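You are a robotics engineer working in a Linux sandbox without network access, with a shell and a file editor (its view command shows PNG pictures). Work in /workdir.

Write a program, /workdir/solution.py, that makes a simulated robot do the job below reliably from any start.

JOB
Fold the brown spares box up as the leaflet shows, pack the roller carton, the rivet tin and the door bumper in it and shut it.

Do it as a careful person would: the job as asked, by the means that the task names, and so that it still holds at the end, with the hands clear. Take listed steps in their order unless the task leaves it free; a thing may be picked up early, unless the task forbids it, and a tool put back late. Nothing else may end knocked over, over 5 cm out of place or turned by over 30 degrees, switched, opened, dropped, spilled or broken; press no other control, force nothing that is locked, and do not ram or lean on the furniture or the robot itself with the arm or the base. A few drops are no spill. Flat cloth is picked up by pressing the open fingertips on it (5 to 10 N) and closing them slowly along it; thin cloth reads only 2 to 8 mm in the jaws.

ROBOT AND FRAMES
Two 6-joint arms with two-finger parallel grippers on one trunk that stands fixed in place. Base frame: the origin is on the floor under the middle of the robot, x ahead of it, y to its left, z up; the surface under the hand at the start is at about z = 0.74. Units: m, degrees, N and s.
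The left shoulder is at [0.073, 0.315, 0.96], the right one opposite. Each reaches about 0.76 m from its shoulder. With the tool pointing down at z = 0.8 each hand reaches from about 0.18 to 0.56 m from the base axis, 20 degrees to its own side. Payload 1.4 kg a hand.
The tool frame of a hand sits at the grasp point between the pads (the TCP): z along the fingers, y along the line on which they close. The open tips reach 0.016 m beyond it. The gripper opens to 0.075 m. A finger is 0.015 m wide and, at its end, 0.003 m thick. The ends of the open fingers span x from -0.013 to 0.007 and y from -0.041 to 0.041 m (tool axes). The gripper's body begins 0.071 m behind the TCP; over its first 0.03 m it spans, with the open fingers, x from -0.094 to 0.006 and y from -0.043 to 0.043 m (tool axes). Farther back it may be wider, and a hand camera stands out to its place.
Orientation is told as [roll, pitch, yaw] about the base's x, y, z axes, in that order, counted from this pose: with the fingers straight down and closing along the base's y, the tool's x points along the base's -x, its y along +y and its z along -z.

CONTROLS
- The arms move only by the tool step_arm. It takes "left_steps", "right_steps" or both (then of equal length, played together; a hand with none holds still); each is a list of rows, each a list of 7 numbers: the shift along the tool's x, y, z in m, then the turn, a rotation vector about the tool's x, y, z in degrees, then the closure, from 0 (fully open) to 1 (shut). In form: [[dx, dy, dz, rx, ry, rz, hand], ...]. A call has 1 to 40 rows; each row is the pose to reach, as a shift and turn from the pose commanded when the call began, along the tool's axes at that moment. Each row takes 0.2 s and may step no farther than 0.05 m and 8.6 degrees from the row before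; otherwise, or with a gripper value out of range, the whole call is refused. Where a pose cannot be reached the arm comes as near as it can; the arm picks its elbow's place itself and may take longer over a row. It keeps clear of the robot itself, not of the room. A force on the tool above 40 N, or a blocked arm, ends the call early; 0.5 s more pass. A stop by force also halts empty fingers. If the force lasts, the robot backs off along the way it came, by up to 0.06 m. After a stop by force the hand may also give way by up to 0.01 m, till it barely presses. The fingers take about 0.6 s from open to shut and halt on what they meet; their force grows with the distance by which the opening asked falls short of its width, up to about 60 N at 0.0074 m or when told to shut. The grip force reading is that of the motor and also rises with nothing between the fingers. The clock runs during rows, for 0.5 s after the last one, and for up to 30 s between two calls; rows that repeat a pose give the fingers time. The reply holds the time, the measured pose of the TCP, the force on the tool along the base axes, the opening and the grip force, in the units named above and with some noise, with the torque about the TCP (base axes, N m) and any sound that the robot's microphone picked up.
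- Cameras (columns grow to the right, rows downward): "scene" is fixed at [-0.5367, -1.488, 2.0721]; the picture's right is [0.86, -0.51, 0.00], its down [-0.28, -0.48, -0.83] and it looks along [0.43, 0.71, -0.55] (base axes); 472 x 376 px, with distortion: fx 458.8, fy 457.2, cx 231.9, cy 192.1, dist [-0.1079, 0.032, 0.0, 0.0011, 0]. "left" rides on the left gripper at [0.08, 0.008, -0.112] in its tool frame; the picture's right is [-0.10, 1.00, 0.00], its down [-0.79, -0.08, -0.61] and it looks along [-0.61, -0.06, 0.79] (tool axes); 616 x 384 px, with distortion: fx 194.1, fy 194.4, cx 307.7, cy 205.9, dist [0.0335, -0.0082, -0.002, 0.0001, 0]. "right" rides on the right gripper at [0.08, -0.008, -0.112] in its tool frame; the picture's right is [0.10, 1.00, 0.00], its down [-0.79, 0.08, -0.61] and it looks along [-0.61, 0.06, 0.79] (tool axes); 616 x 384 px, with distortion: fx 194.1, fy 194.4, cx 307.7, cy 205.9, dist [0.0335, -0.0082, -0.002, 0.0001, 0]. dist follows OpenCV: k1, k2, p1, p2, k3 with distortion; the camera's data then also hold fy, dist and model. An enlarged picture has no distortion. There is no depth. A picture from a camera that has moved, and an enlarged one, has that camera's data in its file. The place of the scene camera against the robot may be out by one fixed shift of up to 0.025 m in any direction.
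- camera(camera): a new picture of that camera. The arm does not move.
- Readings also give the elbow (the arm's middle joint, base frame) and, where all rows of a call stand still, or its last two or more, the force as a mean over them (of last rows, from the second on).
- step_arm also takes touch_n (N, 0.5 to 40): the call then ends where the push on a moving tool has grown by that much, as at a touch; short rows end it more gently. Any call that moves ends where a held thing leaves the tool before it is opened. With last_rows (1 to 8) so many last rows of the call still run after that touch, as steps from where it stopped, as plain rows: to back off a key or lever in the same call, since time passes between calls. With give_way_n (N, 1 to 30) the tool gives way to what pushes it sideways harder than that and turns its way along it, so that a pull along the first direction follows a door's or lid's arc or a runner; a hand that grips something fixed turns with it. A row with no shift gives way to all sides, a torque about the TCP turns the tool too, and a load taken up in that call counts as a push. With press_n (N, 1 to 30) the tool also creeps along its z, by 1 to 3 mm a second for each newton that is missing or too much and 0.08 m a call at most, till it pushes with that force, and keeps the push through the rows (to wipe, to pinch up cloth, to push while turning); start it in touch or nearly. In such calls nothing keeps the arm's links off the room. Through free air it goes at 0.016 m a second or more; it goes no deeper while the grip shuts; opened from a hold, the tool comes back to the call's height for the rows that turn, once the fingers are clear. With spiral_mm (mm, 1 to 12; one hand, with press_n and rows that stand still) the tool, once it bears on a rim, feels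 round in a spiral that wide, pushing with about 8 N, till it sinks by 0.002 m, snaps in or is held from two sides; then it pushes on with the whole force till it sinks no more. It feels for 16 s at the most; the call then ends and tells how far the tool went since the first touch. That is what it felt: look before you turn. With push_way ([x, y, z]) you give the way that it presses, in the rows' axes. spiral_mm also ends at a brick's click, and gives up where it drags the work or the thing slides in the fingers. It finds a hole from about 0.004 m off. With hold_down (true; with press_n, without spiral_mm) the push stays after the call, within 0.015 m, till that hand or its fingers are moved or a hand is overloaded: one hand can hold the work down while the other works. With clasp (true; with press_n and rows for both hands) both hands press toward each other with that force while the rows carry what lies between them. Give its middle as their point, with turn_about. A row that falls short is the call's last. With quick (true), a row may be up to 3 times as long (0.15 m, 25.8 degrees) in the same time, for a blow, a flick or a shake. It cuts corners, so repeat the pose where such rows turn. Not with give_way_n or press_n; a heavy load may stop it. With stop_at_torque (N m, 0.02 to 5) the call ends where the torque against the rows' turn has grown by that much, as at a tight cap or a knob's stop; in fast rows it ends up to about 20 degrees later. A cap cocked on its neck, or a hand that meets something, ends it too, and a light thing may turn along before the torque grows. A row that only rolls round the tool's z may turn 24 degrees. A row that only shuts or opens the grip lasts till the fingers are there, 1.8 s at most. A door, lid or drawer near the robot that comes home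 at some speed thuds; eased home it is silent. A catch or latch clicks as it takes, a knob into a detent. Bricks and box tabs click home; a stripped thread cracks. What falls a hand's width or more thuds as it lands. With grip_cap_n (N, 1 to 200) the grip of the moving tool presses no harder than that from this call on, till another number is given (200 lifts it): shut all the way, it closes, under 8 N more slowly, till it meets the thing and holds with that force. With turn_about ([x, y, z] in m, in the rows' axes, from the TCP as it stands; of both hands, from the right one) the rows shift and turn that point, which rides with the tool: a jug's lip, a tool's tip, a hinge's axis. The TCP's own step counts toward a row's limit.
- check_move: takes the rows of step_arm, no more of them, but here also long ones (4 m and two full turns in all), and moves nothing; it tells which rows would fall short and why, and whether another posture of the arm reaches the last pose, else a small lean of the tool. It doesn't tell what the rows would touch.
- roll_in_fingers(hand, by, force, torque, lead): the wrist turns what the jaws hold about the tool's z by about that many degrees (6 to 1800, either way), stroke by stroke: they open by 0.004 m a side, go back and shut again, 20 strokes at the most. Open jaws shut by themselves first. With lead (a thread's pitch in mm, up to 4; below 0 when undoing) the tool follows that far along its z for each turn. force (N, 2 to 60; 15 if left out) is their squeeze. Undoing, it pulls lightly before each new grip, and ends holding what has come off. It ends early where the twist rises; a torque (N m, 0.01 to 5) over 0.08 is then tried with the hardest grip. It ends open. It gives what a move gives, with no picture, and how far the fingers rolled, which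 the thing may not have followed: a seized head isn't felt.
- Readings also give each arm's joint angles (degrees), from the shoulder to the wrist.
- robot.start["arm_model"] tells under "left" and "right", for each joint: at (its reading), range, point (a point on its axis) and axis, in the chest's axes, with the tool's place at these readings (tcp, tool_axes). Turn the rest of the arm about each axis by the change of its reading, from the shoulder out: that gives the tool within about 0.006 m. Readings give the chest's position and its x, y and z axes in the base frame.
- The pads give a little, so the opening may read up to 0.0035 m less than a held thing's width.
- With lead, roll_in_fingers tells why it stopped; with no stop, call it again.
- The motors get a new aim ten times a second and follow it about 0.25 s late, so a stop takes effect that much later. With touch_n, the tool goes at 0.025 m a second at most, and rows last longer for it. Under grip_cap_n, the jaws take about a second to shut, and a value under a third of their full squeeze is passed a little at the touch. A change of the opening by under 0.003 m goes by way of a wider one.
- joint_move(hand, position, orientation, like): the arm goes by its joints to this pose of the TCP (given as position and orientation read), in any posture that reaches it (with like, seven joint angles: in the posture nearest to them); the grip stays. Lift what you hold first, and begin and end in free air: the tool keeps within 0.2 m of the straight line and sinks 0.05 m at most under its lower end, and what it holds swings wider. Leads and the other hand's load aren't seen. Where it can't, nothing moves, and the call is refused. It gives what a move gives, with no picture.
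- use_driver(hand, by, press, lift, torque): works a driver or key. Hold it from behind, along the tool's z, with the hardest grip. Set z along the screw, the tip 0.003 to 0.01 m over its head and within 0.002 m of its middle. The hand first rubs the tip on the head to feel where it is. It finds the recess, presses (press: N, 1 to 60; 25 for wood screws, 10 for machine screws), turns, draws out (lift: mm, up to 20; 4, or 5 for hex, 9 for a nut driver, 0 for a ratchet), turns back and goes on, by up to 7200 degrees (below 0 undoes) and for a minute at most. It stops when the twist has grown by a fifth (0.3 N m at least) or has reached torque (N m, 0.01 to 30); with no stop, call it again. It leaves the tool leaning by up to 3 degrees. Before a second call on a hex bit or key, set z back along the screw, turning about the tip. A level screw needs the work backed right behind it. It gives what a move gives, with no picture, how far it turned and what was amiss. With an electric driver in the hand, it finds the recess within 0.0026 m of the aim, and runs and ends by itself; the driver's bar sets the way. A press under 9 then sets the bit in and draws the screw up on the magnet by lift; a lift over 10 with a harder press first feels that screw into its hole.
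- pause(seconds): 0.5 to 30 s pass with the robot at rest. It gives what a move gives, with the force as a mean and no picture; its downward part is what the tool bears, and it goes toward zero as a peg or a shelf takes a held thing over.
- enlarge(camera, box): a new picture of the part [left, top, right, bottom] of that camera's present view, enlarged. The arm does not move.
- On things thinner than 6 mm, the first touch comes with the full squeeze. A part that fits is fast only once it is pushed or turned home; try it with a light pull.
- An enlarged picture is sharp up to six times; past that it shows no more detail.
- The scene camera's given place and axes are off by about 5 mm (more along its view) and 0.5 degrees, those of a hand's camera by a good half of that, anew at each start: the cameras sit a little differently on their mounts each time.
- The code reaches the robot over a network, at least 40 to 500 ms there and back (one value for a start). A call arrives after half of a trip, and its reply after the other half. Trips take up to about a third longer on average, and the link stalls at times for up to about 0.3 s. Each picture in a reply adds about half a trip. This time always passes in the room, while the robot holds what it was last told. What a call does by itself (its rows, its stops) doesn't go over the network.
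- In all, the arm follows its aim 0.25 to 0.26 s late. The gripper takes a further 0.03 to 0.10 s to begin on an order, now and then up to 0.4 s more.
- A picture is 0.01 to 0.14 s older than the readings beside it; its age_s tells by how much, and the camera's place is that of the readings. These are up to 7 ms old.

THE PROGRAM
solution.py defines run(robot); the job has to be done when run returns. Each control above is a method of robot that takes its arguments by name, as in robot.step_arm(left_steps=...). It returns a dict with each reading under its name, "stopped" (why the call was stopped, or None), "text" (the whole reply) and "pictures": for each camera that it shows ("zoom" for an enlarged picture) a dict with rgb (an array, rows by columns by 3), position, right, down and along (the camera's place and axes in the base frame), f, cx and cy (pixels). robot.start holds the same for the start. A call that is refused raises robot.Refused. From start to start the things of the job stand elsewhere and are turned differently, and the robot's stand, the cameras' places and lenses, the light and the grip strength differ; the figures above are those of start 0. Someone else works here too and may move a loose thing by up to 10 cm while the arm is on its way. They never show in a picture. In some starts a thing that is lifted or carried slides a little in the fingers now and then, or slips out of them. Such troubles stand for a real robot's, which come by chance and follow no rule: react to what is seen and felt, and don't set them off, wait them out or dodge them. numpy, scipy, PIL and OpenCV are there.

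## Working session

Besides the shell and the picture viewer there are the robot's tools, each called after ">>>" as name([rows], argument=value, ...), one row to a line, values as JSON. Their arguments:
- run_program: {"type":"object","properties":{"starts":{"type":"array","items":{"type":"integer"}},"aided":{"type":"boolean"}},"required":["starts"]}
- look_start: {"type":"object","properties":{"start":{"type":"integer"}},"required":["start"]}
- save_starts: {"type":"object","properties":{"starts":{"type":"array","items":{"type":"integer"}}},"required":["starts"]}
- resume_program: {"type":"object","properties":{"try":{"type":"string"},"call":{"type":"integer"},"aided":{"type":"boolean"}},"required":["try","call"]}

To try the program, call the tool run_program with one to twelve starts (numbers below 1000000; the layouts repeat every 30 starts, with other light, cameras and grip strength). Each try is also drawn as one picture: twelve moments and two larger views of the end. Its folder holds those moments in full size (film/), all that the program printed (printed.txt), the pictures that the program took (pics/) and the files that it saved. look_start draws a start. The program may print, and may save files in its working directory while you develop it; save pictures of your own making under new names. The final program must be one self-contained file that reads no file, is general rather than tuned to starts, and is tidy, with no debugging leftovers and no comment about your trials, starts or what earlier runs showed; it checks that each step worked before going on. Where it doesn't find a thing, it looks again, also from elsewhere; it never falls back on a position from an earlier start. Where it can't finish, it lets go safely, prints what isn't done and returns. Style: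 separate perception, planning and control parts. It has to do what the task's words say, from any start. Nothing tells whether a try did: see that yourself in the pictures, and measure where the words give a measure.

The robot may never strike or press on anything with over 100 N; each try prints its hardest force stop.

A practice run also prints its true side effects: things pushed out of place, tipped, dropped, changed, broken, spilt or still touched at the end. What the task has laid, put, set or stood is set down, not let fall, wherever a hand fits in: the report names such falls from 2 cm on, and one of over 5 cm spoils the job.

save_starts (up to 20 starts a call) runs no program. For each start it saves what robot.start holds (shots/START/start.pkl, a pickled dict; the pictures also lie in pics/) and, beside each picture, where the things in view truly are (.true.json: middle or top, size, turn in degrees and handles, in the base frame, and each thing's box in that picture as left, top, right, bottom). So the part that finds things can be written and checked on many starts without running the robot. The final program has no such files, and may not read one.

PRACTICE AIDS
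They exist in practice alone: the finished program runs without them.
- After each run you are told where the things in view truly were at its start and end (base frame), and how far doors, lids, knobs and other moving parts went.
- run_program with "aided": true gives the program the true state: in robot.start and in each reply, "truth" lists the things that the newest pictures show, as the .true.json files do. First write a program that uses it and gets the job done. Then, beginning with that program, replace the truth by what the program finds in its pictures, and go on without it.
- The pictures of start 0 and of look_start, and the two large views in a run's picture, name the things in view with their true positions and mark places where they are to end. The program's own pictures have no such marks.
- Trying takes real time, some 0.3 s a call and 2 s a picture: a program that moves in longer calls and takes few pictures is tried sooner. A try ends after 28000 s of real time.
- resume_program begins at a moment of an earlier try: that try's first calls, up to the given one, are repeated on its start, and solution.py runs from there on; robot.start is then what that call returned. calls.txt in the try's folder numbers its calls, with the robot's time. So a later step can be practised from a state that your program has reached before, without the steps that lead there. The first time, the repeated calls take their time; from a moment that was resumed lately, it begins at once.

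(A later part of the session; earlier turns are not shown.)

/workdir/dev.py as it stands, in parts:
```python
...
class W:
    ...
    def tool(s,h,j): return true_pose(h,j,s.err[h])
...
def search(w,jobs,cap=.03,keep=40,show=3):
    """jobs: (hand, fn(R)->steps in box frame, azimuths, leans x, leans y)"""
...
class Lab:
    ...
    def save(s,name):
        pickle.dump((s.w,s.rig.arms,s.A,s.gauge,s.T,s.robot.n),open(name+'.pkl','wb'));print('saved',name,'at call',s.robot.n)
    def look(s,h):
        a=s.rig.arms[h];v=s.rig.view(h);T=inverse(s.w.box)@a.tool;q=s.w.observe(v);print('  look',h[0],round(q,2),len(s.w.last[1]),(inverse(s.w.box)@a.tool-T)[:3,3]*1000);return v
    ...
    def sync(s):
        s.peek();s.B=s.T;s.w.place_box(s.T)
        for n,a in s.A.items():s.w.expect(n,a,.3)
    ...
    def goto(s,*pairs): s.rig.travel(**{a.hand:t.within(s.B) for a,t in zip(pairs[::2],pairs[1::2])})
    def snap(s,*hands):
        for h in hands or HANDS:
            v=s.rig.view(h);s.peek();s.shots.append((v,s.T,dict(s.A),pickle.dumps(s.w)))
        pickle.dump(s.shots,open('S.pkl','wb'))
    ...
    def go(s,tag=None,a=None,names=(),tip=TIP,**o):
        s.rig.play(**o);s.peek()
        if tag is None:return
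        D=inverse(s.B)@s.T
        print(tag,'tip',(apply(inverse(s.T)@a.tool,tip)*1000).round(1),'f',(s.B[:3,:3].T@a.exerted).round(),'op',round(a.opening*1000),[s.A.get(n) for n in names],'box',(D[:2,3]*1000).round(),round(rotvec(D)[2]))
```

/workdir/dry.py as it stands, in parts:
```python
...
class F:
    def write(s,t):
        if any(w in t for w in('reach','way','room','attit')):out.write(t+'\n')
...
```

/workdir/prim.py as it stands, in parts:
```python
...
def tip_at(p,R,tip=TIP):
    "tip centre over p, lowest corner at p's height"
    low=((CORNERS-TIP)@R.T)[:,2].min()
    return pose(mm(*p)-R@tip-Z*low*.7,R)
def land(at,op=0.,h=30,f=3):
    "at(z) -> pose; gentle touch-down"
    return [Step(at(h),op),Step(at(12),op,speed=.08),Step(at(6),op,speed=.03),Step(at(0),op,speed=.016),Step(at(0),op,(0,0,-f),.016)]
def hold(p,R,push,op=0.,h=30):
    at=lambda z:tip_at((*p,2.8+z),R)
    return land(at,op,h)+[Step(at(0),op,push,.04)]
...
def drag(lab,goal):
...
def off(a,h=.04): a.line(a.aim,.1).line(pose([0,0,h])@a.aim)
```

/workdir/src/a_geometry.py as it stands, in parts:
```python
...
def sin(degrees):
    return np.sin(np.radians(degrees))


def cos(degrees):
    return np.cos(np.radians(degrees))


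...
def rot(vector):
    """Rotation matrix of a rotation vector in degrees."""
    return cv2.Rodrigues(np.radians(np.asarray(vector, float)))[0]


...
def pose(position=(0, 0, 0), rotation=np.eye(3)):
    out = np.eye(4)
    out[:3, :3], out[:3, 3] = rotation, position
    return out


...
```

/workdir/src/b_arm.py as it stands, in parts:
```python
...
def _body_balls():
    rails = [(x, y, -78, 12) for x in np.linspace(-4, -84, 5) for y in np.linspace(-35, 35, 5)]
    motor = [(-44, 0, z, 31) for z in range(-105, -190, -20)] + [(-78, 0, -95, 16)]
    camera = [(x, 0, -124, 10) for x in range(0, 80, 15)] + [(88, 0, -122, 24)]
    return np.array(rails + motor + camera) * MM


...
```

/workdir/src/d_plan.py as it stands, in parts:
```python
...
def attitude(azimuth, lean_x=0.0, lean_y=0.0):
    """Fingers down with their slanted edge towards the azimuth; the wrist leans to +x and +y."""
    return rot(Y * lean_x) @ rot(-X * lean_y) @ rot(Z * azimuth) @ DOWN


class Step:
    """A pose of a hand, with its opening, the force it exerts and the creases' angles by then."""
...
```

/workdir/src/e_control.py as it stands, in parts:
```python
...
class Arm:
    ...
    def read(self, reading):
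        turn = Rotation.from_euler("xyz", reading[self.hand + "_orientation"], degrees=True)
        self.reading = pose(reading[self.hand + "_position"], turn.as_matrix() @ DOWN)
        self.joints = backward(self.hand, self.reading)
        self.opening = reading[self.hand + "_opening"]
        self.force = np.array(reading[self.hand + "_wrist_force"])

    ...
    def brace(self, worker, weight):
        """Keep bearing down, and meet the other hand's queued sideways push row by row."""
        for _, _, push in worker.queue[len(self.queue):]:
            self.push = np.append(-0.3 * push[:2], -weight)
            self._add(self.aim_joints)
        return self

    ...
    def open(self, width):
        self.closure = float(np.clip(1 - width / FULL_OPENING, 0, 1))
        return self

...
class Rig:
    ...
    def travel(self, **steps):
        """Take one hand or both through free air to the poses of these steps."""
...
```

```bash
cd /workdir && cat dev.py prim.py dry.py solution.py mont.py
```

```text
"""experiment helpers (aided)"""
import sys,pickle
sys.path[:0]=['/workdir','/workdir/src']
from e_control import *
np.set_printoptions(precision=1,suppress=True,linewidth=170)
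TN={'lid flap':'flap','inner wall':'inner','wall top':'top','front wall':'front','back wall':'back','lid':'lid'}
for w,t in(('left','+'),('right','-')):
    TN.update({w+' side':'side'+t,w+' lid wing':'wing'+t,w+' front ear':'front ear'+t,w+' back ear':'back ear'+t})
def true_state(truth,old=None):
    T={t['name'][17:]:t for t in truth if t['name'].startswith('brown')}
    A=dict(old or {});A.update({TN[k]:t['now'] for k,t in T.items() if k in TN});F=fold(A)
    def known(n):
        p=PANELS[n].parent
        return p=='floor' or (any(TN.get(k)==p for k in T) and known(p))
    a=[apply(F[TN[k]],PANELS[TN[k]].pivot) for k in T if k in TN and known(TN[k])];b=[T[k]['pivot'] for k in T if k in TN and known(TN[k])]
    if '' in T:a.append([0,0,0]);b.append(T['']['centre'])
    if len(a)<2:return None,A
    a=np.array(a)[:,:2]@[1,1j];b=np.array(b)[:,:2]@[1,1j]
    w=((b-b.mean())*np.conj(a-a.mean())).sum();w/=abs(w);c=b.mean()-w*a.mean()
    return pose([c.real,c.imag,.74],rot(Z*np.degrees(np.angle(w)))),A
class W:
    def __init__(s,run=None,foot=.635):
        s.foot=foot;s.angles={};s.box=pose([.38,0,.74])
        if run:s.err,s.mount=pickle.load(open(f'/workdir/runs/{run}/W.pkl','rb'))
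        else:s.err={h:ERROR_MEAN for h in HANDS}
    def tool(s,h,j): return true_pose(h,j,s.err[h])
    def joints_for(s,h,tool):
        nominal=tool
        for _ in range(3):
            j=backward(h,nominal);nominal=tool@inverse(s.tool(h,j))@forward(h,j)
        return backward(h,nominal)
    def gap_to_things(s,b): return ((s.foot-b[:,0])*cos(20)+(b[:,2]-.74)*sin(20)-b[:,3]).min()
def search(w,jobs,cap=.03,keep=40,show=3):
    """jobs: (hand, fn(R)->steps in box frame, azimuths, leans x, leans y)"""
    O=[]
    for h,fn,*grid in jobs:
        o=[]
        for c in itertools.product(*grid):
            st=[t.within(w.box) for t in fn(attitude(*c))];st=[st[i] for i in sorted(set(np.linspace(0,len(st)-1,7).round().astype(int)))]
            if min(joint_margin(backward(h,t.tool)) for t in st)<-5:continue
            P=[Posture(w,h,w.joints_for(h,t.tool),t.opening,t.push) for t in st];rs=[p.rooms(t.angles,True) for p,t in zip(P,st)];room={k:min(r[k] for r in rs) for k in rs[0]};o.append((min(room.values()),c,P,room))
        o.sort(key=lambda x:-x[0]);O.append(o)
        if not o:print('none for',h);return
    f=lambda x:(x[1],{k[:2]:round(v*1000) for k,v in x[3].items()})
    if len(O)==1:
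        for x in O[0][:show]:print(f(x))
        return
    O=[[x for x in o if x[0]>min(cap,o[0][0])-.015] for o in O];O=[o[::max(1,len(o)//keep)] for o in O]
    res=[]
    for a in O[0]:
        for b in O[1]:
            g=min(p.gap_to(b[2][-1]) for p in a[2]);res.append((min(g,a[0],b[0],cap)+.05*(min(g,.06)+a[0]+b[0]),g,a,b))
    res.sort(key=lambda x:-x[0])
    for _,g,a,b in res[:show]:print('gap',round(g*1000),f(a),f(b))
class Spy:
    def __init__(s,robot): s.robot=robot;s.start=robot.start;s.Refused=robot.Refused;s.last=robot.start;s.n=0
    def __getattr__(s,n):
        def f(**k):
            s.last=getattr(s.robot,n)(**k);s.n+=1
            for l in s.last['text'].splitlines():
                if any(w in l for w in('click','thud','heard','sound')):print('  <<',l[:120],'>>')
            return s.last
        return f
ori=attitude
LOOKS=[((.33,.08,.93),(0,0,0)),((.36,.05,.86),(-90,0,15)),((.44,0,.85),(-130,0,15)),((.33,-.05,.83),(-20,-20,20)),((.28,.05,.81),(-60,5,0))]
class Lab:
    def __init__(s,robot,load=None):
        s.robot=Spy(robot);s.shots=[];s.A={};s.gauge=np.eye(4);s.T=None
        if load:
            s.w,arms,s.A,s.gauge,s.T,n=pickle.load(open('/workdir/runs/'+load+'.pkl','rb'));s.rig=Rig(s.robot,s.w)
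            if robot.start.get('clock',1)>0:s.rig.arms=arms;s.robot.n=n
            s.L,s.R=s.rig.arms.values();s.sync();return
        w=s.w=World();rig=s.rig=Rig(s.robot,w);s.L,s.R=rig.arms.values();V={}
        for h in HANDS:
            v=V[h]=rig.view(h,robot.start);w.mount[h],q=find_mount(v,inverse(rig.arms[h].reading)@v.told)
        F=sorted([(*find_blank(V[h],w.camera(V[h])),h) for h in HANDS],key=lambda f:-f[0]);w.place_box(F[0][1])
        for q,B,h in F:
            if q>.4:w.observe(V[h],inverse(w.camera(V[h]))@B)
        for h,k in zip(HANDS,(1,-1)):
            o=HANDS[k>0];rig.travel(**{o:Step(w.tool(o,REST[o]),.075)})
            for p,a in LOOKS:
                f=lambda R:[Step(inverse(w.box)@pose([p[0],w.box[1,3]+.02*k+p[1]*k,p[2]],R),.075)]
                R,=choose_attitudes(w,Job(h,f,np.multiply(a,[k,1,k])));rig.travel(**{h:f(R)[0].within(w.box)});s.look(h)
        s.peek();s.gauge=w.box@inverse(s.T);print('gauge',(w.box-s.T)[:3,3]*1000,rotvec(s.gauge));s.sync();s.save('cal')
    def save(s,name):
        pickle.dump((s.w,s.rig.arms,s.A,s.gauge,s.T,s.robot.n),open(name+'.pkl','wb'));print('saved',name,'at call',s.robot.n)
    def look(s,h):
        a=s.rig.arms[h];v=s.rig.view(h);T=inverse(s.w.box)@a.tool;q=s.w.observe(v);print('  look',h[0],round(q,2),len(s.w.last[1]),(inverse(s.w.box)@a.tool-T)[:3,3]*1000);return v
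    def peek(s):
        B,s.A=true_state(s.robot.last['truth'],s.A)
        if B is not None:s.T=s.gauge@B
    def sync(s):
        s.peek();s.B=s.T;s.w.place_box(s.T)
        for n,a in s.A.items():s.w.expect(n,a,.3)
    def run(s,a,steps): return a.follow([t.within(s.B) for t in steps])
    def goto(s,*pairs): s.rig.travel(**{a.hand:t.within(s.B) for a,t in zip(pairs[::2],pairs[1::2])})
    def snap(s,*hands):
        for h in hands or HANDS:
            v=s.rig.view(h);s.peek();s.shots.append((v,s.T,dict(s.A),pickle.dumps(s.w)))
        pickle.dump(s.shots,open('S.pkl','wb'))
    def at(s,p,R,tip=TIP): return s.B@pose(mm(*p)-R@tip,R)
    def go(s,tag=None,a=None,names=(),tip=TIP,**o):
        s.rig.play(**o);s.peek()
        if tag is None:return
        D=inverse(s.B)@s.T
        print(tag,'tip',(apply(inverse(s.T)@a.tool,tip)*1000).round(1),'f',(s.B[:3,:3].T@a.exerted).round(),'op',round(a.opening*1000),[s.A.get(n) for n in names],'box',(D[:2,3]*1000).round(),round(rotvec(D)[2]))
from dev import *
CORNERS=np.array([mm(x,y,16) for x in(6,-5) for y in(-2,2)])
def tip_at(p,R,tip=TIP):
    "tip centre over p, lowest corner at p's height"
    low=((CORNERS-TIP)@R.T)[:,2].min()
    return pose(mm(*p)-R@tip-Z*low*.7,R)
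def land(at,op=0.,h=30,f=3):
    "at(z) -> pose; gentle touch-down"
    return [Step(at(h),op),Step(at(12),op,speed=.08),Step(at(6),op,speed=.03),Step(at(0),op,speed=.016),Step(at(0),op,(0,0,-f),.016)]
def hold(p,R,push,op=0.,h=30):
    at=lambda z:tip_at((*p,2.8+z),R)
    return land(at,op,h)+[Step(at(0),op,push,.04)]
def side_fold(s,R,top,y=0,N=10,Ft=3.3):
    n='side'+'+-'[s<0];S=[Step(tip_at((s*153,y,25),R)),Step(tip_at((s*153,y,6),R)),Step(tip_at((s*150,y,0.3),R),speed=.02),Step(tip_at((s*146,y,0),R),0,(-s*N,0,-1),.02)]
    for a in [*range(8,int(top)-3,8),top]:
        r=np.interp(a,[50,90],[54.5,44]);rad=np.interp(a,[20,60,90],[N,2,0]);o=np.interp(a,[0,60],[1.4,4])
        e=np.array([s*cos(a),0,sin(a)]);t=np.array([-s*sin(a),0,cos(a)])
        S.append(Step(tip_at(np.array([s*91.5,y,1.4])+r*e-o*t,R),0,-rad*e+Ft*t,.05,{n:a}))
    return S
def drag(lab,goal):
    L,R=lab.L,lab.R
    H=[(L,hold((0,95),attitude(-60,-10,10),(0,0,-6),.06)),(R,hold((0,-170),attitude(40,-10,-10),(0,0,-6),.06))]
    lab.goto(L,H[0][1][0],R,H[1][1][0])
    for a,S in H:lab.run(a,S[1:])
    lab.go();aim=lab.B
    for it in range(3):
        aim=goal@inverse(lab.B)@aim
        for a,S in H:a.follow([S[-1].within(aim)])
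        lab.go();lab.sync();print('drag',lab.B[:2,3]*1000,rotvec(lab.B)[2].round(1))
        if np.linalg.norm((lab.B-goal)[:2,3])<.006:break
    for a,S in H:a.line(a.tool,.1).line(pose([0,0,.03])@a.aim)
    lab.go();lab.sync()
def off(a,h=.04): a.line(a.aim,.1).line(pose([0,0,h])@a.aim)
"""kinematic dry run of an experiment script: python dry.py [start]"""
import sys,runpy,os
sys.path.insert(0,'/workdir')
from dev import *
import dev
class Mock:
    class Refused(Exception):pass
    def __init__(s,n):
        s.start=pickle.load(open(f'/workdir/shots/{n}/start.pkl','rb'));s.start['truth']=[];s.r=dict(s.start,text='',stopped=None);s.n=0
        s.T={h:Arm(h,None,s.start).reading for h in HANDS};s.op={h:.075 for h in HANDS}
    def step_arm(s,**k):
        s.n+=1;base=dict(s.T);hs=[h for h in HANDS if h+'_steps' in k];worst={}
        for i in range(len(k[hs[0]+'_steps'])):
            for h in hs:
                r=k[h+'_steps'][i];s.T[h]=base[h]@pose(r[:3],rot(r[3:6]));s.op[h]=(1-r[6])*.075
            b={h:told_balls(h,backward(h,s.T[h]),s.op[h]) for h in HANDS}
            for key,v in[('arms',gap_between(*b.values())-.015)]+[('plat '+h,gaps_to_block(b[h],PLATFORM).min()) for h in hs]+[('joint '+h,spare_travel(backward(h,s.T[h]))+.005) for h in hs]:
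                if v<worst.get(key,(.015,))[0]:worst[key]=(v,i+1)
        if worst:print('   !! call',s.n,{k:(round(v*1000)+15*(k=='arms'),i) for k,(v,i) in worst.items()},file=sys.stderr)
        for h in hs:
            s.r[h+'_position']=s.T[h][:3,3];s.r[h+'_orientation']=Rotation.from_matrix(s.T[h][:3,:3]@DOWN).as_euler('xyz',degrees=True);s.r[h+'_opening']=s.op[h]
        return dict(s.r)
    def camera(s,**k):return s.start
    def check_move(s,**k):return dict(s.r)
def peek(s):
    s.T=eval(os.environ.get("BOX","pose([.384,-.029,.74],rot(Z*1.5))"))
    for n in CREASES:s.A.setdefault(n,0)
Lab.peek=peek
World.observe=lambda s,v,g=None:(setattr(s,'last',(0,[])),1)[1]
os.chdir('/tmp');out=sys.stdout
class F:
    def write(s,t):
        if any(w in t for w in('reach','way','room','attit')):out.write(t+'\n')
    def flush(s):pass
if '-v' not in sys.argv:sys.stdout=F()
runpy.run_path('/workdir/solution.py')['run'](Mock(24))
import sys
sys.path.insert(0,'/workdir')
from prim import *
def pinch(lab,a,s,az,grip,down,top=70):
    n='side'+'+-'[s<0];inner=76
    def P(ang,w=None,z=0):
        e=np.array([91.5+52.5*cos(ang)-inner,52.5*sin(ang)-2.8]);t=np.degrees(np.arctan2(e[1],e[0]));w=w or np.hypot(*e)
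        return lab.at((s*(inner+w/2*cos(t)),30,2.8+w/2*sin(t)+z),ori(az,-s*t,10))
    lab.goto(a,Step(inverse(lab.B)@P(0,75,30),.075));a.follow(land(lambda z:P(0,75,z),.075)).line(P(0,75,0),.04,(0,0,-down));lab.go('down',a,[n])
    a.open(0).line(P(0),.03,(0,0,-down)).wait(4);lab.go('grip',a,[n],grip_cap_n=grip)
    for ang in (10,20,30):
        a.line(P(ang-5),.05,(0,0,-down)).line(P(ang),.05,(0,0,-down));lab.go(ang,a,[n])
    a.open(.075).wait(3).line(P(ang,None,5),.05).line(P(ang,None,50));lab.go('rel',a,[n],grip_cap_n=200)
    lab.sync()
def run(robot):
    lab=Lab(robot);L,R=lab.L,lab.R
    s=-1;n='side-';P,H=R,L;y=10
    S=hold((55,y+15),attitude(-70,8,30),(0,0,-19))
    first=True
    for name,RP,op,N in(('lean28',attitude(90,0,-28),0,6),('lean12',attitude(90,0,-12),0,6),('lean12 ramp8',attitude(90,-8,-12),0,6),('pad lean12',attitude(90,0,-12),.075,6),('pad lean25',attitude(90,0,-25),.075,6)):
        if op:RP=rot(Y*-5)@RP
        F=TIP-RP.T@X*(op/2 if op else -.002)
        at=lambda x,z:tip_at((-x,y,z),RP,F)
        try:
            if first:lab.goto(H,S[0],P,Step(at(152,25),op));lab.run(H,S[1:]);lab.go();first=False
            a0=lab.A.get(n,0);print('==',name,a0)
            lab.run(P,land(lambda z:at(151,z),op,25));lab.go();lab.look(P.hand);lab.go('down',P,[n],F)
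            lab.run(P,[Step(at(144,0),op,(N,0,-3),.02)]).wait(1);H.brace(P,19);lab.go();lab.look(P.hand);lab.go('touch',P,[n],F)
            for a in (6,12,16):
                lab.run(P,[Step(at(91.5+52.5*cos(a),52.5*sin(a)),op,(N,0,3-N*sin(a)),.015)]);H.brace(P,19);lab.go(a,P,[n],F)
                if lab.A[n]<2:break
            lab.run(P,[Step(at(148,8),op),Step(at(155,25),op)]);H.brace(P,19);lab.go();print('rest',lab.A[n])
            if lab.A[n]>2:
                lab.run(P,[Step(at(135,25),op),Step(at(135,3),op,(0,0,-8),.02),Step(at(135,25),op)]);lab.go()
        except Trouble as e:
            raise
        lab.sync()
    off(H,.05);lab.go();lab.goto(R,Step(tip_at((-80,-300,80),attitude(45))))
    try:
        pinch(lab,L,-1,-90,16,22,35)
    except Trouble as e:print(e);L.open(.075).wait(3);off(L);lab.go()
    rng=np.random.default_rng(0);out=[]
    for op in(0,.075):
      lab.goto(L,Step(tip_at((-50,0,60),attitude(-50,-5,15)),op),R,Step(tip_at((-80,-300,80),attitude(45)),op))
      while len(out)<(50 if not op else 80):
        T=pose(L.told[:3,3]+rng.uniform(-1,1,3)*[.09,.02,.05],attitude(rng.uniform(-70,160),rng.uniform(-30,10),-rng.uniform(-5,30)))
        Ps=[blend(R.told,T,k) for k in np.linspace(.3,1,40)]
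        if min(joint_margin(backward('right',p)) for p in Ps[::3])<3:continue
        r=robot.check_move(right_steps=[[*map(float,(inverse(R.told)@p)[:3,3]),*map(float,rotvec(inverse(R.told)@p)),1-op/.075] for p in Ps]);out.append((L.told,L.reading,Ps,op,r['text']))
    pickle.dump(out,open('C.pkl','wb'))
    lab.goto(R,Step(tip_at((-80,-300,80),attitude(45))))
    try:
        S=hold((0,0),attitude(-60,-15,25),(0,0,-10));lab.goto(L,S[0]);lab.run(L,S[1:])
        for f in range(14,33,3):L.line(L.aim,.1,(0,0,-f));lab.go();print(f,(backward('left',L.told)-L.joints),(L.told-L.reading)[:3,3]*1000,L.force)
    except Trouble as e:print(e)
    off(L);lab.go()
import sys,cv2,numpy as np
def mont(files,out,cols=3,w=616):
    ims=[]
    for f in files:
        im=cv2.imread(f) if isinstance(f,str) else f
        h=int(im.shape[0]*w/im.shape[1]);im=cv2.resize(im,(w,h),interpolation=cv2.INTER_AREA if w<im.shape[1] else cv2.INTER_CUBIC)
        if isinstance(f,str):cv2.putText(im,f.split('/')[-1],(4,14),0,.45,(0,255,255),1)
        ims.append(im)
    H=max(i.shape[0] for i in ims);rows=(len(ims)+cols-1)//cols
    M=np.zeros((rows*H,cols*w,3),np.uint8)
    for k,i in enumerate(ims):M[k//cols*H:k//cols*H+i.shape[0],k%cols*w:k%cols*w+w]=i
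    cv2.imwrite(out,M)
if __name__=='__main__':
    mont(sys.argv[4:],sys.argv[1],int(sys.argv[2]),int(sys.argv[3]))
```

```bash
cd /workdir && ls runs runs/024_start24 runs/024_start24/film start0 start0/pics pics && cat runs/024_start24/printed.txt | tail -40 && cat runs/024_start24/calls.txt | head -50
```

```text
pics:

runs:
002_start7
004_start7
005_start7
006_start9
007_start24
007_start7
008_start24
009_start24
010_start24
011_start24
012_start24
013_start24
014_start24
015_start24
016_start24
017_start24
018_start24
019_start24
020_start24
021_start24
022_start24
023_start24
024_start24

runs/024_start24:
C.pkl
cal.pkl
calls.txt
film
film.png
pics
printed.txt
solution.py

runs/024_start24/film:
00_0s.png
01_16s.png
02_35s.png
03_48s.png
04_59s.png
05_76s.png
06_88s.png
07_106s.png
08_119s.png
09_132s.png
10_155s.png
11_165s.png

start0:
pics

start0/pics:
000_left.json
000_left.png
000_right.json
000_right.png
000_scene.json
000_scene.png
touch tip [-143.6    8.7    1.8] f [ 6.  1. -3.] op 0 [-0.0] box [ 0. -0.] 0
6 tip [-143.1    8.5    7.3] f [6. 0. 2.] op 0 [5.3] box [ 0. -0.] 0
12 tip [-143.2    8.2    9.7] f [6. 0. 3.] op 0 [8.4] box [0. 0.] 0
16 tip [-142.7    8.1   10.7] f [ 6. -0.  4.] op 0 [9.5] box [0. 0.] 0
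rest -0.0
== lean12 ramp8 -0.0
  look r 0.96 90 [ 0.3 -1.9 -0.7]
down tip [-153.4    6.2    1.3] f [ 0.  0. -4.] op 0 [-0.0] box [0. 0.] 0
  look r 0.94 78 [-0.   2.1  0.8]
touch tip [-143.5    7.5    2.6] f [ 5.  0. -3.] op 0 [-0.0] box [ 0. -0.] 0
6 tip [-100.4   22.8   29.2] f [ 1.  0. -1.] op 0 [-0.0] box [ 0. -0.] 0
rest -0.0
== pad lean12 -0.0
  look r 0.92 106 [-1.  -0.6 -1. ]
down tip [-152.4    8.7    4.5] f [ 1.  0. -5.] op 75 [-0.0] box [0. 0.] 0
  look r 0.88 104 [0.9 1.4 0.7]
touch tip [-143.8    9.     4.7] f [ 6.  0. -5.] op 75 [-0.0] box [0. 0.] 0
6 tip [-143.7    9.2    6.8] f [6. 0. 2.] op 75 [2.2] box [-0.  0.] 0
12 tip [-143.4    8.8   10.3] f [ 6. -0.  3.] op 75 [6.0] box [ 0. -0.] 0
16 tip [-143.2    8.7   13.4] f [ 6. -0.  2.] op 75 [9.5] box [ 0. -0.] 0
rest 0.2
== pad lean25 0.2
  look r 0.89 117 [-1.2 -1.6 -1.1]
down tip [-153.4    9.5    6.1] f [ 1.  1. -6.] op 75 [0.2] box [0. 0.] 0
  look r 0.92 114 [0.7 1.4 0.7]
touch tip [-144.3    9.6    6.2] f [ 7.  1. -6.] op 75 [-0.0] box [ 0. -0.] 0
6 tip [-144.2    9.1    7.3] f [ 6. -0.  2.] op 75 [1.5] box [ 0. -0.] 0
rest 1.1
down tip [-114.6   28.8    2.3] f [  0.   0. -23.] op 74 [1.1] box [-0.  0.] 0
grip tip [-109.    29.8    2.1] f [ -0.   0. -23.] op 66 [1.1] box [-3.  1.] 0
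10 tip [-108.8   30.5    5.4] f [ -1.  -0. -22.] op 66 [9.1] box [-3.  1.] 0
20 tip [-108.5   31.7    9.8] f [ -0.  -0. -22.] op 65 [18.9] box [-3.  1.] 0
30 tip [-108.5   32.6   14.3] f [ -0.  -0. -22.] op 60 [28.7] box [-3.  1.] 0
rel tip [-105.3   29.4   63. ] f [1. 0. 1.] op 75 [8.9] box [-3.  1.] 0
14 [0.2 5.7 3.  6.5 0.8 0. ] [-55.  46. -58.] [-0.4  0.  17.2]
17 [ 0.2  6.6  3.7  7.9  1.  -0.1] [-67.5  55.8 -66. ] [-0.7 -1.2 18.7]
20 [ 0.1  7.5  4.6  9.   1.5 -0.1] [-79.7  66.  -73.1] [-3.2  1.1 23.1]
23 [ 0.2  8.6  4.9 10.6  1.7 -0.1] [-90.9  75.8 -78.8] [ 1.5 -1.5 24. ]
26 [ 0.2  9.1  5.3 12.5  1.9 -0.2] [-102.1   85.   -80. ] [ 0.6 -0.7 27.6]
a move was cut short (stopped in row 1 (left hand): the arm was blocked (hand on something outside); the commanded pose is now the measured one)
1 3.1 s step_arm
2 4.3 s step_arm
3 4.6 s camera
4 8.3 s step_arm
5 8.6 s camera
6 10.9 s step_arm
7 11.2 s camera
8 15.7 s step_arm
9 16.0 s camera
10 18.5 s step_arm
11 18.7 s camera
12 21.5 s step_arm
13 24.1 s step_arm
14 24.4 s camera
15 28.0 s step_arm
16 28.3 s camera
17 30.6 s step_arm
18 30.9 s camera
19 35.4 s step_arm
20 35.7 s camera
21 38.2 s step_arm
22 38.5 s camera
23 42.1 s step_arm
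24 44.7 s step_arm
25 48.1 s step_arm
26 50.3 s step_arm
27 50.6 s camera
28 52.8 s step_arm
29 53.1 s camera
30 55.5 s step_arm
31 56.7 s step_arm
32 57.7 s step_arm
33 59.1 s step_arm
34 62.0 s step_arm
35 62.2 s camera
36 64.5 s step_arm
37 64.8 s camera
38 67.0 s step_arm
39 68.2 s step_arm
40 69.2 s step_arm
41 70.6 s step_arm
42 73.2 s step_arm
43 73.5 s camera
44 75.8 s step_arm
45 76.1 s camera
46 78.3 s step_arm
47 79.8 s step_arm
48 82.6 s step_arm
49 82.9 s camera
50 85.1 s step_arm
```

View /workdir/start0/pics/000_right.png

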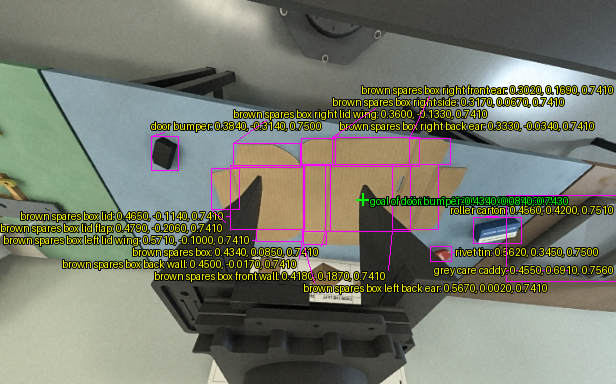

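View /workdir/start0/pics/000_scene.png

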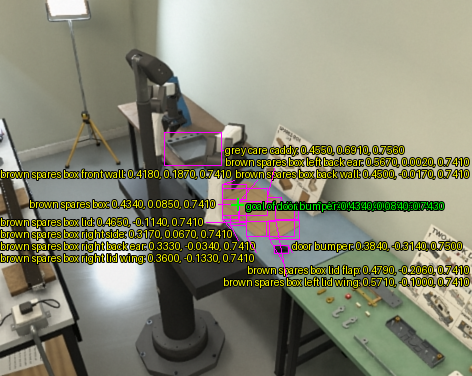

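```bash
cd /workdir && ls runs/002_start7/pics runs/004_start7/pics | head -60; cat start0/pics/000_right.json | head -50; python - <<'E'
import pickle
s=pickle.load(open('/workdir/shots/24/start.pkl','rb'))
print(s.keys()); print(s['text'][:1500])
E
ls shots/24 shots/24/pics; cat shots/24/pics/*right.true.json | head -c 2500
```

```text
runs/002_start7/pics:
000_left.json
000_left.png
000_right.json
000_right.png
000_scene.json
000_scene.png
001_zoom.json
001_zoom.png
002_zoom.json
002_zoom.png
003_zoom.json
003_zoom.png
004_zoom.json
004_zoom.png
005_zoom.json
005_zoom.png
006_zoom.json
006_zoom.png
007_zoom.json
007_zoom.png
008_zoom.json
008_zoom.png

runs/004_start7/pics:
000_left.json
000_left.png
000_right.json
000_right.png
000_scene.json
000_scene.png
{"position": [0.1877, -0.0656, 1.0933], "right": [-0.1036, 0.9946, 0.006], "down": [0.7781, 0.0773, 0.6234], "along": [0.6197, 0.0693, -0.7818], "f": 194.1, "cx": 307.7, "cy": 205.9, "fy": 194.4, "dist": [0.0335, -0.0082, -0.002, 0.0001, 0], "model": "radial", "age_s": 0.026}dict_keys(['stopped', 'text', 'clock', 'left_position', 'left_orientation', 'left_wrist_force', 'left_ft_torque', 'left_opening', 'left_grip_force', 'left_joint angles', 'left_elbow', 'right_position', 'right_orientation', 'right_wrist_force', 'right_ft_torque', 'right_opening', 'right_grip_force', 'right_joint angles', 'right_elbow', 'chest position', 'chest axes', 'pictures', 'arm_model'])
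clock: 0.0
left_position: [0.3079, 0.1278, 0.9527]
left_orientation: [-1.0, -0.2, -0.1]
left_wrist_force: [0.5, -0.7, -0.2]
left_ft_torque: [-0.02, -0.01, -0.01]
left_opening: 0.0749
left_grip_force: 0.0
left_joint angles: [30.2, 14.3, 0.0, 94.7, 70.4, 89.3, 30.1]
left_elbow: [0.1329, 0.2572, 1.216]
right_position: [0.2635, -0.0697, 0.9829]
right_orientation: [0.8, -0.1, 0.2]
right_wrist_force: [-0.2, -1.2, -0.2]
right_ft_torque: [0.0, 0.03, -0.02]
right_opening: 0.0749
right_grip_force: 0.1
right_joint angles: [42.7, 13.8, 0.0, 88.3, 77.2, 89.5, 42.5]
right_elbow: [0.1212, -0.2441, 1.2159]
chest position: [0.0001, 0.0003, 0.96]
chest axes: [[1.0, 0.0, 0.0], [0.0, 1.0, 0.0], [0.0, 0.0, 1.0]]
shots/24:
pics
start.pkl

shots/24/pics:
000_left.json
000_left.png
000_left.true.json
000_right.json
000_right.png
000_right.true.json
000_scene.json
000_scene.png
000_scene.true.json
{"time_s": 0.0, "things": [{"name": "brown spares box", "centre": [0.443, 0.001, 0.741], "size": [0.183, 0.153, 0.003], "yaw": -176.0, "tilt": 0, "foot_top_z": [0.74, 0.743], "box": [293, 159, 372, 229]}, {"name": "roller carton", "centre": [0.434, 0.289, 0.751], "size": [0.075, 0.048, 0.022], "yaw": -118.0, "tilt": 0, "foot_top_z": [0.74, 0.762], "box": [431, 191, 476, 221]}, {"name": "brown spares box inside", "top": [0.443, 0.0, 0.743], "size": [0.156, 0.116], "yaw": -176.0}, {"name": "rivet tin", "centre": [0.554, 0.323, 0.75], "size": [0.046, 0.046, 0.02], "yaw": -109.0, "tilt": 0, "foot_top_z": [0.74, 0.761], "box": [428, 235, 443, 252]}, {"name": "door bumper", "centre": [0.408, -0.417, 0.75], "size": [0.06, 0.026, 0.021], "yaw": 85.0, "tilt": 0, "foot_top_z": [0.74, 0.761], "box": [93, 154, 137, 177]}, {"name": "brown spares box right front ear", "centre": [0.319, 0.096, 0.741], "handles": [[0.322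, 0.119, 0.741]], "moves": "turns", "axis": [1.0, 0.07, 0.0], "pivot": [0.32, 0.067, 0.741], "now": -0.0, "shut_open": [90.0, 0.0], "box": [371, 136, 409, 163]}, {"name": "brown spares box wall top", "centre": [0.435, 0.134, 0.741], "moves": "turns", "axis": [1.0, 0.07, 0.0], "pivot": [0.435, 0.131, 0.741], "now": -0.0, "shut_open": [90.0, 0.0], "box": [382, 164, 401, 208]}, {"name": "brown spares box inner wall", "centre": [0.433, 0.164, 0.741], "handles": [[0.432, 0.182, 0.741]], "moves": "turns", "axis": [1.0, 0.07, 0.0], "pivot": [0.434, 0.137, 0.741], "now": -0.0, "shut_open": [90.0, 0.0], "box": [384, 165, 427, 223]}, {"name": "brown spares box front wall", "centre": [0.437, 0.104, 0.741], "moves": "turns", "axis": [1.0, 0.07, 0.0], "pivot": [0.438, 0.078, 0.741], "now": -0.0, "shut_open": [90.0, 0.0], "box": [365, 162, 400, 207]}, {"name": "brown spares box right side", "centre": [0.325, -0.006, 0.741], "moves": "turns", "axis": [-0.07, 1.0, 0.0], "pivot": [0.352, -0.005, 0.741], "now": 0.0, "shut_open": [90.0, 0.0], "box": [294, 131, 379, 163]}, {"name": "brown spares box right back ear", "centre": [0.332, -0.109, 0.741], "handles": [[0.338, -0.131, 0.741]], "moves": "turns", "axis": [-1.0, -0.07, 0.0], "pivot": [0.33, -0.08, 0.741], "now": 0.0, "shut_open": [90.0, 0.0], "box": [261, 131, 295, 158]}, {"name": "brown spares box right lid wing", "centre": [0.35, -0.21, 0.741], "handles": [[0.334, -0.223, 0.741]], "moves": "turns", "axis": [-0.07, 1.0, 0.0], "pivot": [0.37, -0.205, 0.741], "now": 0.0, "shut_open": [90.0, 0.0], "box": [192, 132, 262, 1
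```

```bash
cd /workdir && python mont.py /tmp/m.png 3 520 runs/002_start7/pics/00[1-6]_zoom.png
```

```text
(no output)
```

View /tmp/m.png

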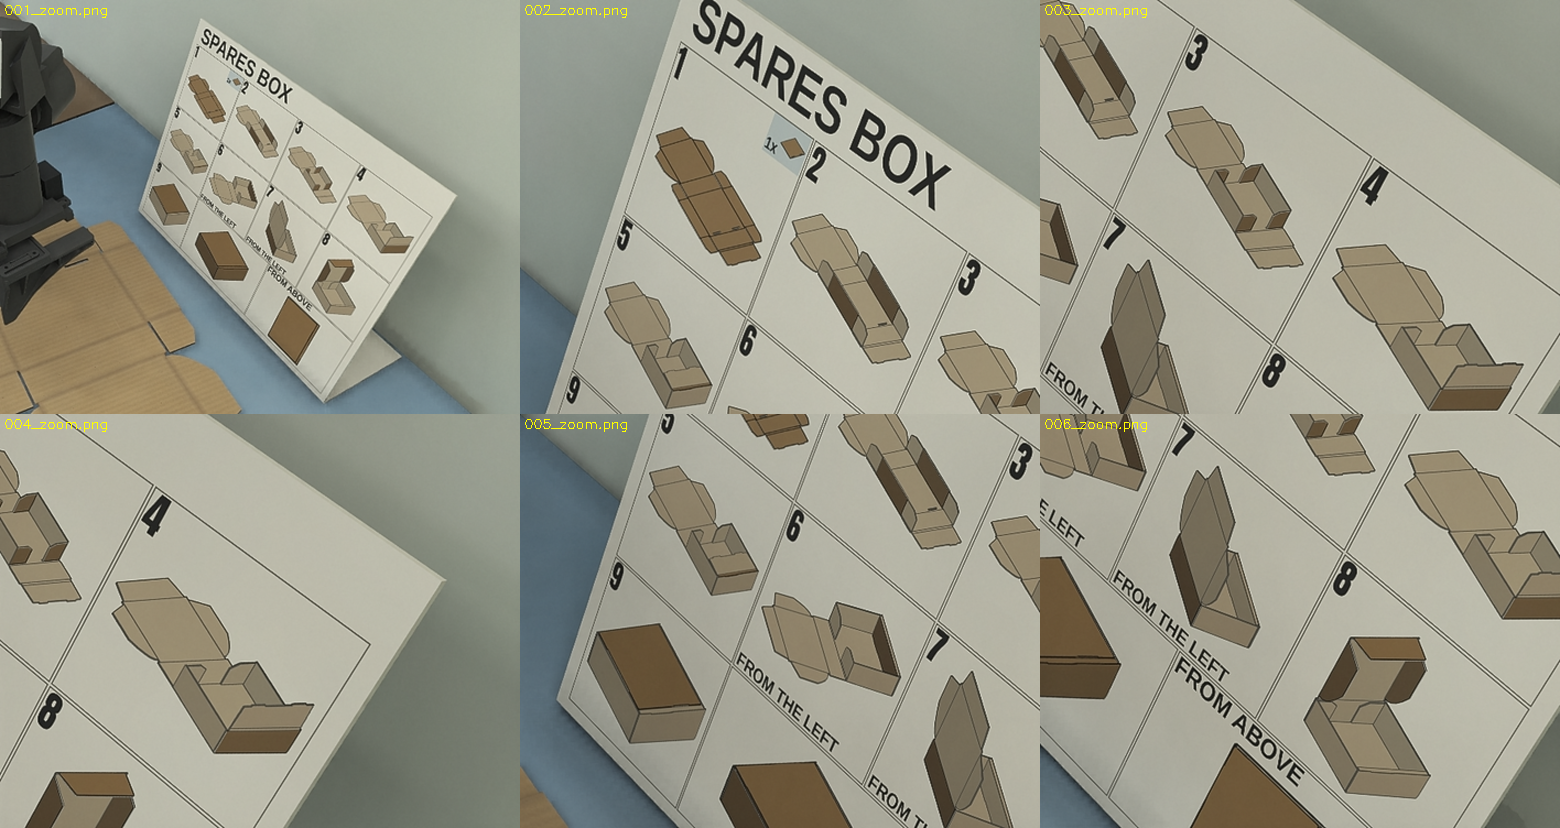

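View /workdir/runs/024_start24/film.png

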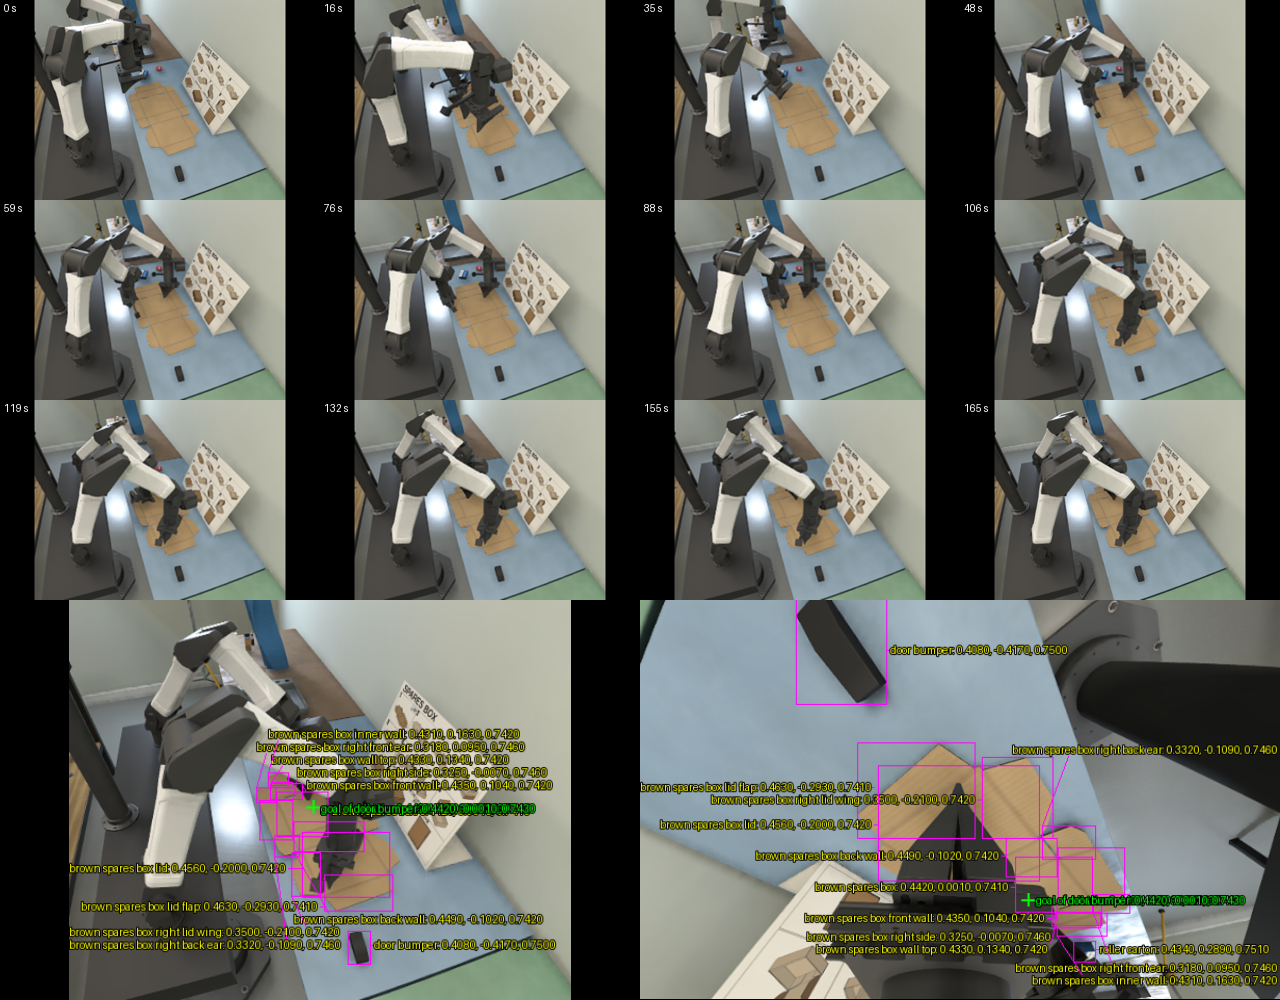

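```bash
cd /workdir && python - <<'E'
import re
s=open('src/b_arm.py').read()
s=s.replace("""    motor = [(-44, 0, z, 31) for z in range(-105, -190, -20)] + [(-78, 0, -95, 16)]""","""    rails += [(-88, -46, -72, 12)]
    motor = [(-44, 0, z, 31) for z in range(-105, -190, -20)] + [(-78, 0, -95, 16)]""")
open('src/b_arm.py','w').write(s)
E
cat >> prim.py <<'E'
def side_push(s,R,a0,top,y=0):
    n='side'+'+-'[s<0]
    def at(a,back=0,up=0):
        r=np.interp(a,[50,90],[54.5,44]);o=np.interp(a,[0,60],[5,4])
        e=np.array([s*cos(a),0,sin(a)]);t=np.array([-s*sin(a),0,cos(a)])
        return tip_at(np.array([s*(91.5+back),y,1.4+up])+r*e-o*t,R)
    def f(a):
        e=np.array([s*cos(a),0,sin(a)]);t=np.array([-s*sin(a),0,cos(a)])
        return -np.interp(a,[20,60,90],[4,1.5,0])*e+np.interp(a-a0,[0,25],[0,3.3])*t
    S=[Step(at(a0,10,35)),Step(at(a0,10,8)),Step(at(a0,10),speed=.03),Step(at(a0),0,f(a0),.03)]
    for a in np.linspace(a0,top,int((top-a0)/8)+2)[1:]:S.append(Step(at(a),0,f(a),.06,{n:a}))
    rest=max(a0,top*.68-16)
    B=[Step(at(a),0,f(a)*(a-rest)/(top-rest),.08) for a in np.linspace(top,rest,7)[1:]]+[Step(at(rest,10)),Step(at(rest,10,40))]
    return S,B
def pinch_steps(s,R,top,y=30,down=22):
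    n='side'+'+-'[s<0];inner=76
    def P(ang,w=None,z=0):
        e=np.array([91.5+52.5*cos(ang)-inner,52.5*sin(ang)-2.8]);t=np.degrees(np.arctan2(e[1],e[0]));w=w or np.hypot(*e)
        return tip_at((s*(inner+w/2*cos(t)),y,2.8+w/2*sin(t)+z),rot(Y*-s*t)@R)
    F=(0,0,-down)
    S=land(lambda z:P(0,75,z),.075)+[Step(P(0,75),.075,F,.04)]+[Step(P(0),0,F,.03)]*5
    S+=[Step(P(a),0,F,.05,{n:a}) for a in np.linspace(0,top,8)[1:]]
    return S,[Step(P(top*.8),0,F),Step(P(top*.6),0,F),Step(P(top*.4),0,F)]+[Step(P(top*.4,75),.075,F)]*2+[Step(P(top*.4,75,2),.075,speed=.08),Step(P(top*.4,75,50),.075)]
E
cat > /tmp/s1.py <<'E'
from prim import *
w=W();w.box=pose([.38,-.04,.74])
for s in(1,-1):
  for h,y in(('left',40),('right',-20)):
    print('pinch',s,h);search(w,[(h,lambda R:pinch_steps(s,R,38,y)[0][4:],(90,-90),(0,),(-20,-10,0,10,20))],show=2)
  print('push right, hold left',s)
  search(w,[('right',lambda R:side_push(s,R,12,140,-15)[0][2:],(50,70,90,110),(-15,0,15),(-30,-20,-10)),('left',lambda R:hold((-s*35,65),R,(0,0,-18),.06)[-1:],(-90,-60,-30,0,30,60),(-20,-10,0,10),(0,10,20))])
  print('push left, hold right',s)
  search(w,[('left',lambda R:side_push(s,R,12,140,15)[0][2:],(-50,-70,-90,-110),(-15,0,15),(30,20,10)),('right',lambda R:hold((-s*35,-65),R,(0,0,-18),.06)[-1:],(90,60,30,0,-30,-60),(-20,-10,0,10),(0,-10,-20))])
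E
time PYTHONPATH=/workdir python /tmp/s1.py
```

```text
Traceback (most recent call last):
  File "/tmp/s1.py", line 1, in <module>
    from prim import *
  File "/workdir/prim.py", line 1, in <module>
    from dev import *
  File "/workdir/dev.py", line 4, in <module>
    from e_control import *
  File "/workdir/src/e_control.py", line 1, in <module>
    from d_plan import *  # build: drop
    ^^^^^^^^^^^^^^^^^^^^
  File "/workdir/src/d_plan.py", line 1, in <module>
    from c_world import *  # build: drop
    ^^^^^^^^^^^^^^^^^^^^^
  File "/workdir/src/c_world.py", line 1, in <module>
    from c_vision import *  # build: drop
    ^^^^^^^^^^^^^^^^^^^^^^
  File "/workdir/src/c_vision.py", line 1, in <module>
    from b_arm import *  # build: drop
    ^^^^^^^^^^^^^^^^^^^
  File "/workdir/src/b_arm.py", line 1, in <module>
    from a_geometry import *  # build: drop
    ^^^^^^^^^^^^^^^^^^^^^^^^
  File "/workdir/src/a_geometry.py", line 1, in <module>
    import cv2
ModuleNotFoundError: No module named 'cv2'

real	0m0.053s
user	0m0.041s
sys	0m0.009s
```

```bash
cd /workdir && echo $PYTHONPATH; cp /tmp/s1.py t1.py; time python t1.py
```

```text
pinch 1 left
((-90, 0, 20), {'jo': 19, 'pl': 90, 'ta': 45, 'bo': 44, 'th': 101})
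((90, 0, 20), {'jo': 3, 'pl': 106, 'ta': 31, 'bo': 30, 'th': 92})
pinch 1 right
((90, 0, -20), {'jo': 45, 'pl': 108, 'ta': 45, 'bo': 44, 'th': 101})
((90, 0, -10), {'jo': 25, 'pl': 96, 'ta': 46, 'bo': 45, 'th': 102})
push right, hold left 1
gap 58 ((50, -15, -30), {'jo': 68, 'pl': 130, 'ta': 49, 'bo': 33, 'th': 72}) ((60, -10, 0), {'jo': 44, 'pl': 60, 'ta': 44, 'bo': 41, 'th': 238})
gap 52 ((50, -15, -30), {'jo': 68, 'pl': 130, 'ta': 49, 'bo': 33, 'th': 72}) ((60, 0, 0), {'jo': 50, 'pl': 94, 'ta': 49, 'bo': 47, 'th': 221})
gap 62 ((50, -15, -30), {'jo': 68, 'pl': 130, 'ta': 49, 'bo': 33, 'th': 72}) ((60, 0, 10), {'jo': 59, 'pl': 90, 'ta': 40, 'bo': 37, 'th': 217})
push left, hold right 1
gap 58 ((-50, -15, 30), {'jo': 36, 'pl': 115, 'ta': 49, 'bo': 33, 'th': 85}) ((-60, -10, 0), {'jo': 71, 'pl': 60, 'ta': 44, 'bo': 41, 'th': 238})
gap 58 ((-50, -15, 30), {'jo': 36, 'pl': 115, 'ta': 49, 'bo': 33, 'th': 85}) ((-60, 0, -10), {'jo': 88, 'pl': 93, 'ta': 40, 'bo': 37, 'th': 218})
gap 66 ((-50, -15, 30), {'jo': 36, 'pl': 115, 'ta': 49, 'bo': 33, 'th': 85}) ((-60, -10, -10), {'jo': 84, 'pl': 56, 'ta': 37, 'bo': 34, 'th': 233})
pinch -1 left
((-90, 0, 0), {'jo': 42, 'pl': 33, 'ta': 46, 'bo': 45, 'th': 291})
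((-90, 0, 10), {'jo': 72, 'pl': 28, 'ta': 46, 'bo': 45, 'th': 292})
pinch -1 right
((90, 0, 10), {'jo': 35, 'pl': 35, 'ta': 39, 'bo': 38, 'th': 285})
((90, 0, 0), {'jo': 59, 'pl': 33, 'ta': 46, 'bo': 45, 'th': 283})
push right, hold left -1
gap 30 ((90, 15, -30), {'jo': 100, 'pl': 35, 'ta': 48, 'bo': 34, 'th': 269}) ((0, 0, 20), {'jo': 90, 'pl': 118, 'ta': 34, 'bo': 31, 'th': 147})
gap 29 ((90, 15, -30), {'jo': 100, 'pl': 35, 'ta': 48, 'bo': 34, 'th': 269}) ((-30, 10, 20), {'jo': 49, 'pl': 108, 'ta': 32, 'bo': 29, 'th': 126})
gap 26 ((90, 15, -30), {'jo': 100, 'pl': 35, 'ta': 48, 'bo': 34, 'th': 269}) ((0, 10, 10), {'jo': 32, 'pl': 99, 'ta': 36, 'bo': 33, 'th': 134})
push left, hold right -1
gap 42 ((-90, 15, 30), {'jo': 130, 'pl': 35, 'ta': 48, 'bo': 34, 'th': 277}) ((0, 0, -20), {'jo': 118, 'pl': 121, 'ta': 34, 'bo': 31, 'th': 144})
gap 32 ((-90, 15, 30), {'jo': 130, 'pl': 35, 'ta': 48, 'bo': 34, 'th': 277}) ((30, 10, -10), {'jo': 61, 'pl': 117, 'ta': 37, 'bo': 34, 'th': 121})
gap 32 ((-90, 15, 30), {'jo': 130, 'pl': 35, 'ta': 48, 'bo': 34, 'th': 277}) ((30, 0, -20), {'jo': 117, 'pl': 133, 'ta': 37, 'bo': 34, 'th': 140})
real	0m10.488s
user	0m10.449s
sys	0m0.080s
```

```bash
cd /workdir && cat > solution.py <<'E'
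import sys
sys.path.insert(0,'/workdir')
from prim import *
def park(lab,a): lab.rig.travel(**{a.hand:Step(lab.w.tool(a.hand,REST[a.hand]),.075)})
def run(robot):
    lab=Lab(robot,load='024_start24/cal');L,R=lab.L,lab.R
    drag(lab,pose([.38,-.04,.74]));lab.save('drag')
    for s,P,H,k,RP,RH,tops in((-1,L,R,1,(-90,12,25),(10,0,-15),(70,90,110,125,140)),(1,R,L,-1,(75,-8,-25),(60,-5,5),(135,))):
        n='side'+'+-'[s<0]
        park(lab,H)
        S,B=pinch_steps(s,attitude(-90*k,0,10*k),38,30*k)
        lab.goto(P,S[0]);lab.look(P.hand);lab.sync();lab.run(P,S[1:]);lab.go('pinch',P,[n],grip_cap_n=16)
        lab.run(P,B);lab.go('rel',P,[n]);lab.sync()
        HS=hold((-s*35,-65*k),attitude(*RH),(0,0,-18),.06)
        for top in tops:
            S,B=side_push(s,attitude(*RP),lab.A[n],top,15*k)
            if top==tops[0]:lab.goto(H,HS[0],P,S[0]);lab.run(H,HS[1:]);lab.go()
            lab.run(P,S);H.brace(P,18);lab.go(top,P,[n])
            lab.run(P,B);H.brace(P,18);lab.go('rest',P,[n]);lab.sync()
        off(H,.05);lab.go();lab.snap()
    robot.pause(seconds=20);lab.snap();print(lab.A);lab.save('sides')
E
BOX="pose([.38,-.04,.74])" python dry.py
```

```text
   !! call 1 {'arms': (24, 8)}
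Traceback (most recent call last):
  File "/workdir/dry.py", line 36, in <module>
    runpy.run_path('/workdir/solution.py')['run'](Mock(24))
    ~~~~~~~~~~~~~~~~~~~~~~~~~~~~~~~~~~~~~~~~~~~~~^^^^^^^^^^
  File "/workdir/solution.py", line 21, in run
    robot.pause(seconds=20);lab.snap();print(lab.A);lab.save('sides')
    ^^^^^^^^^^^
AttributeError: 'Mock' object has no attribute 'pause'
```

```bash
cd /workdir && sed -i 's/    def check_move(s,\*\*k):return dict(s.r)/    def check_move(s,**k):return dict(s.r)\n    pause=check_move/' dry.py
```

```text
(no output)
```

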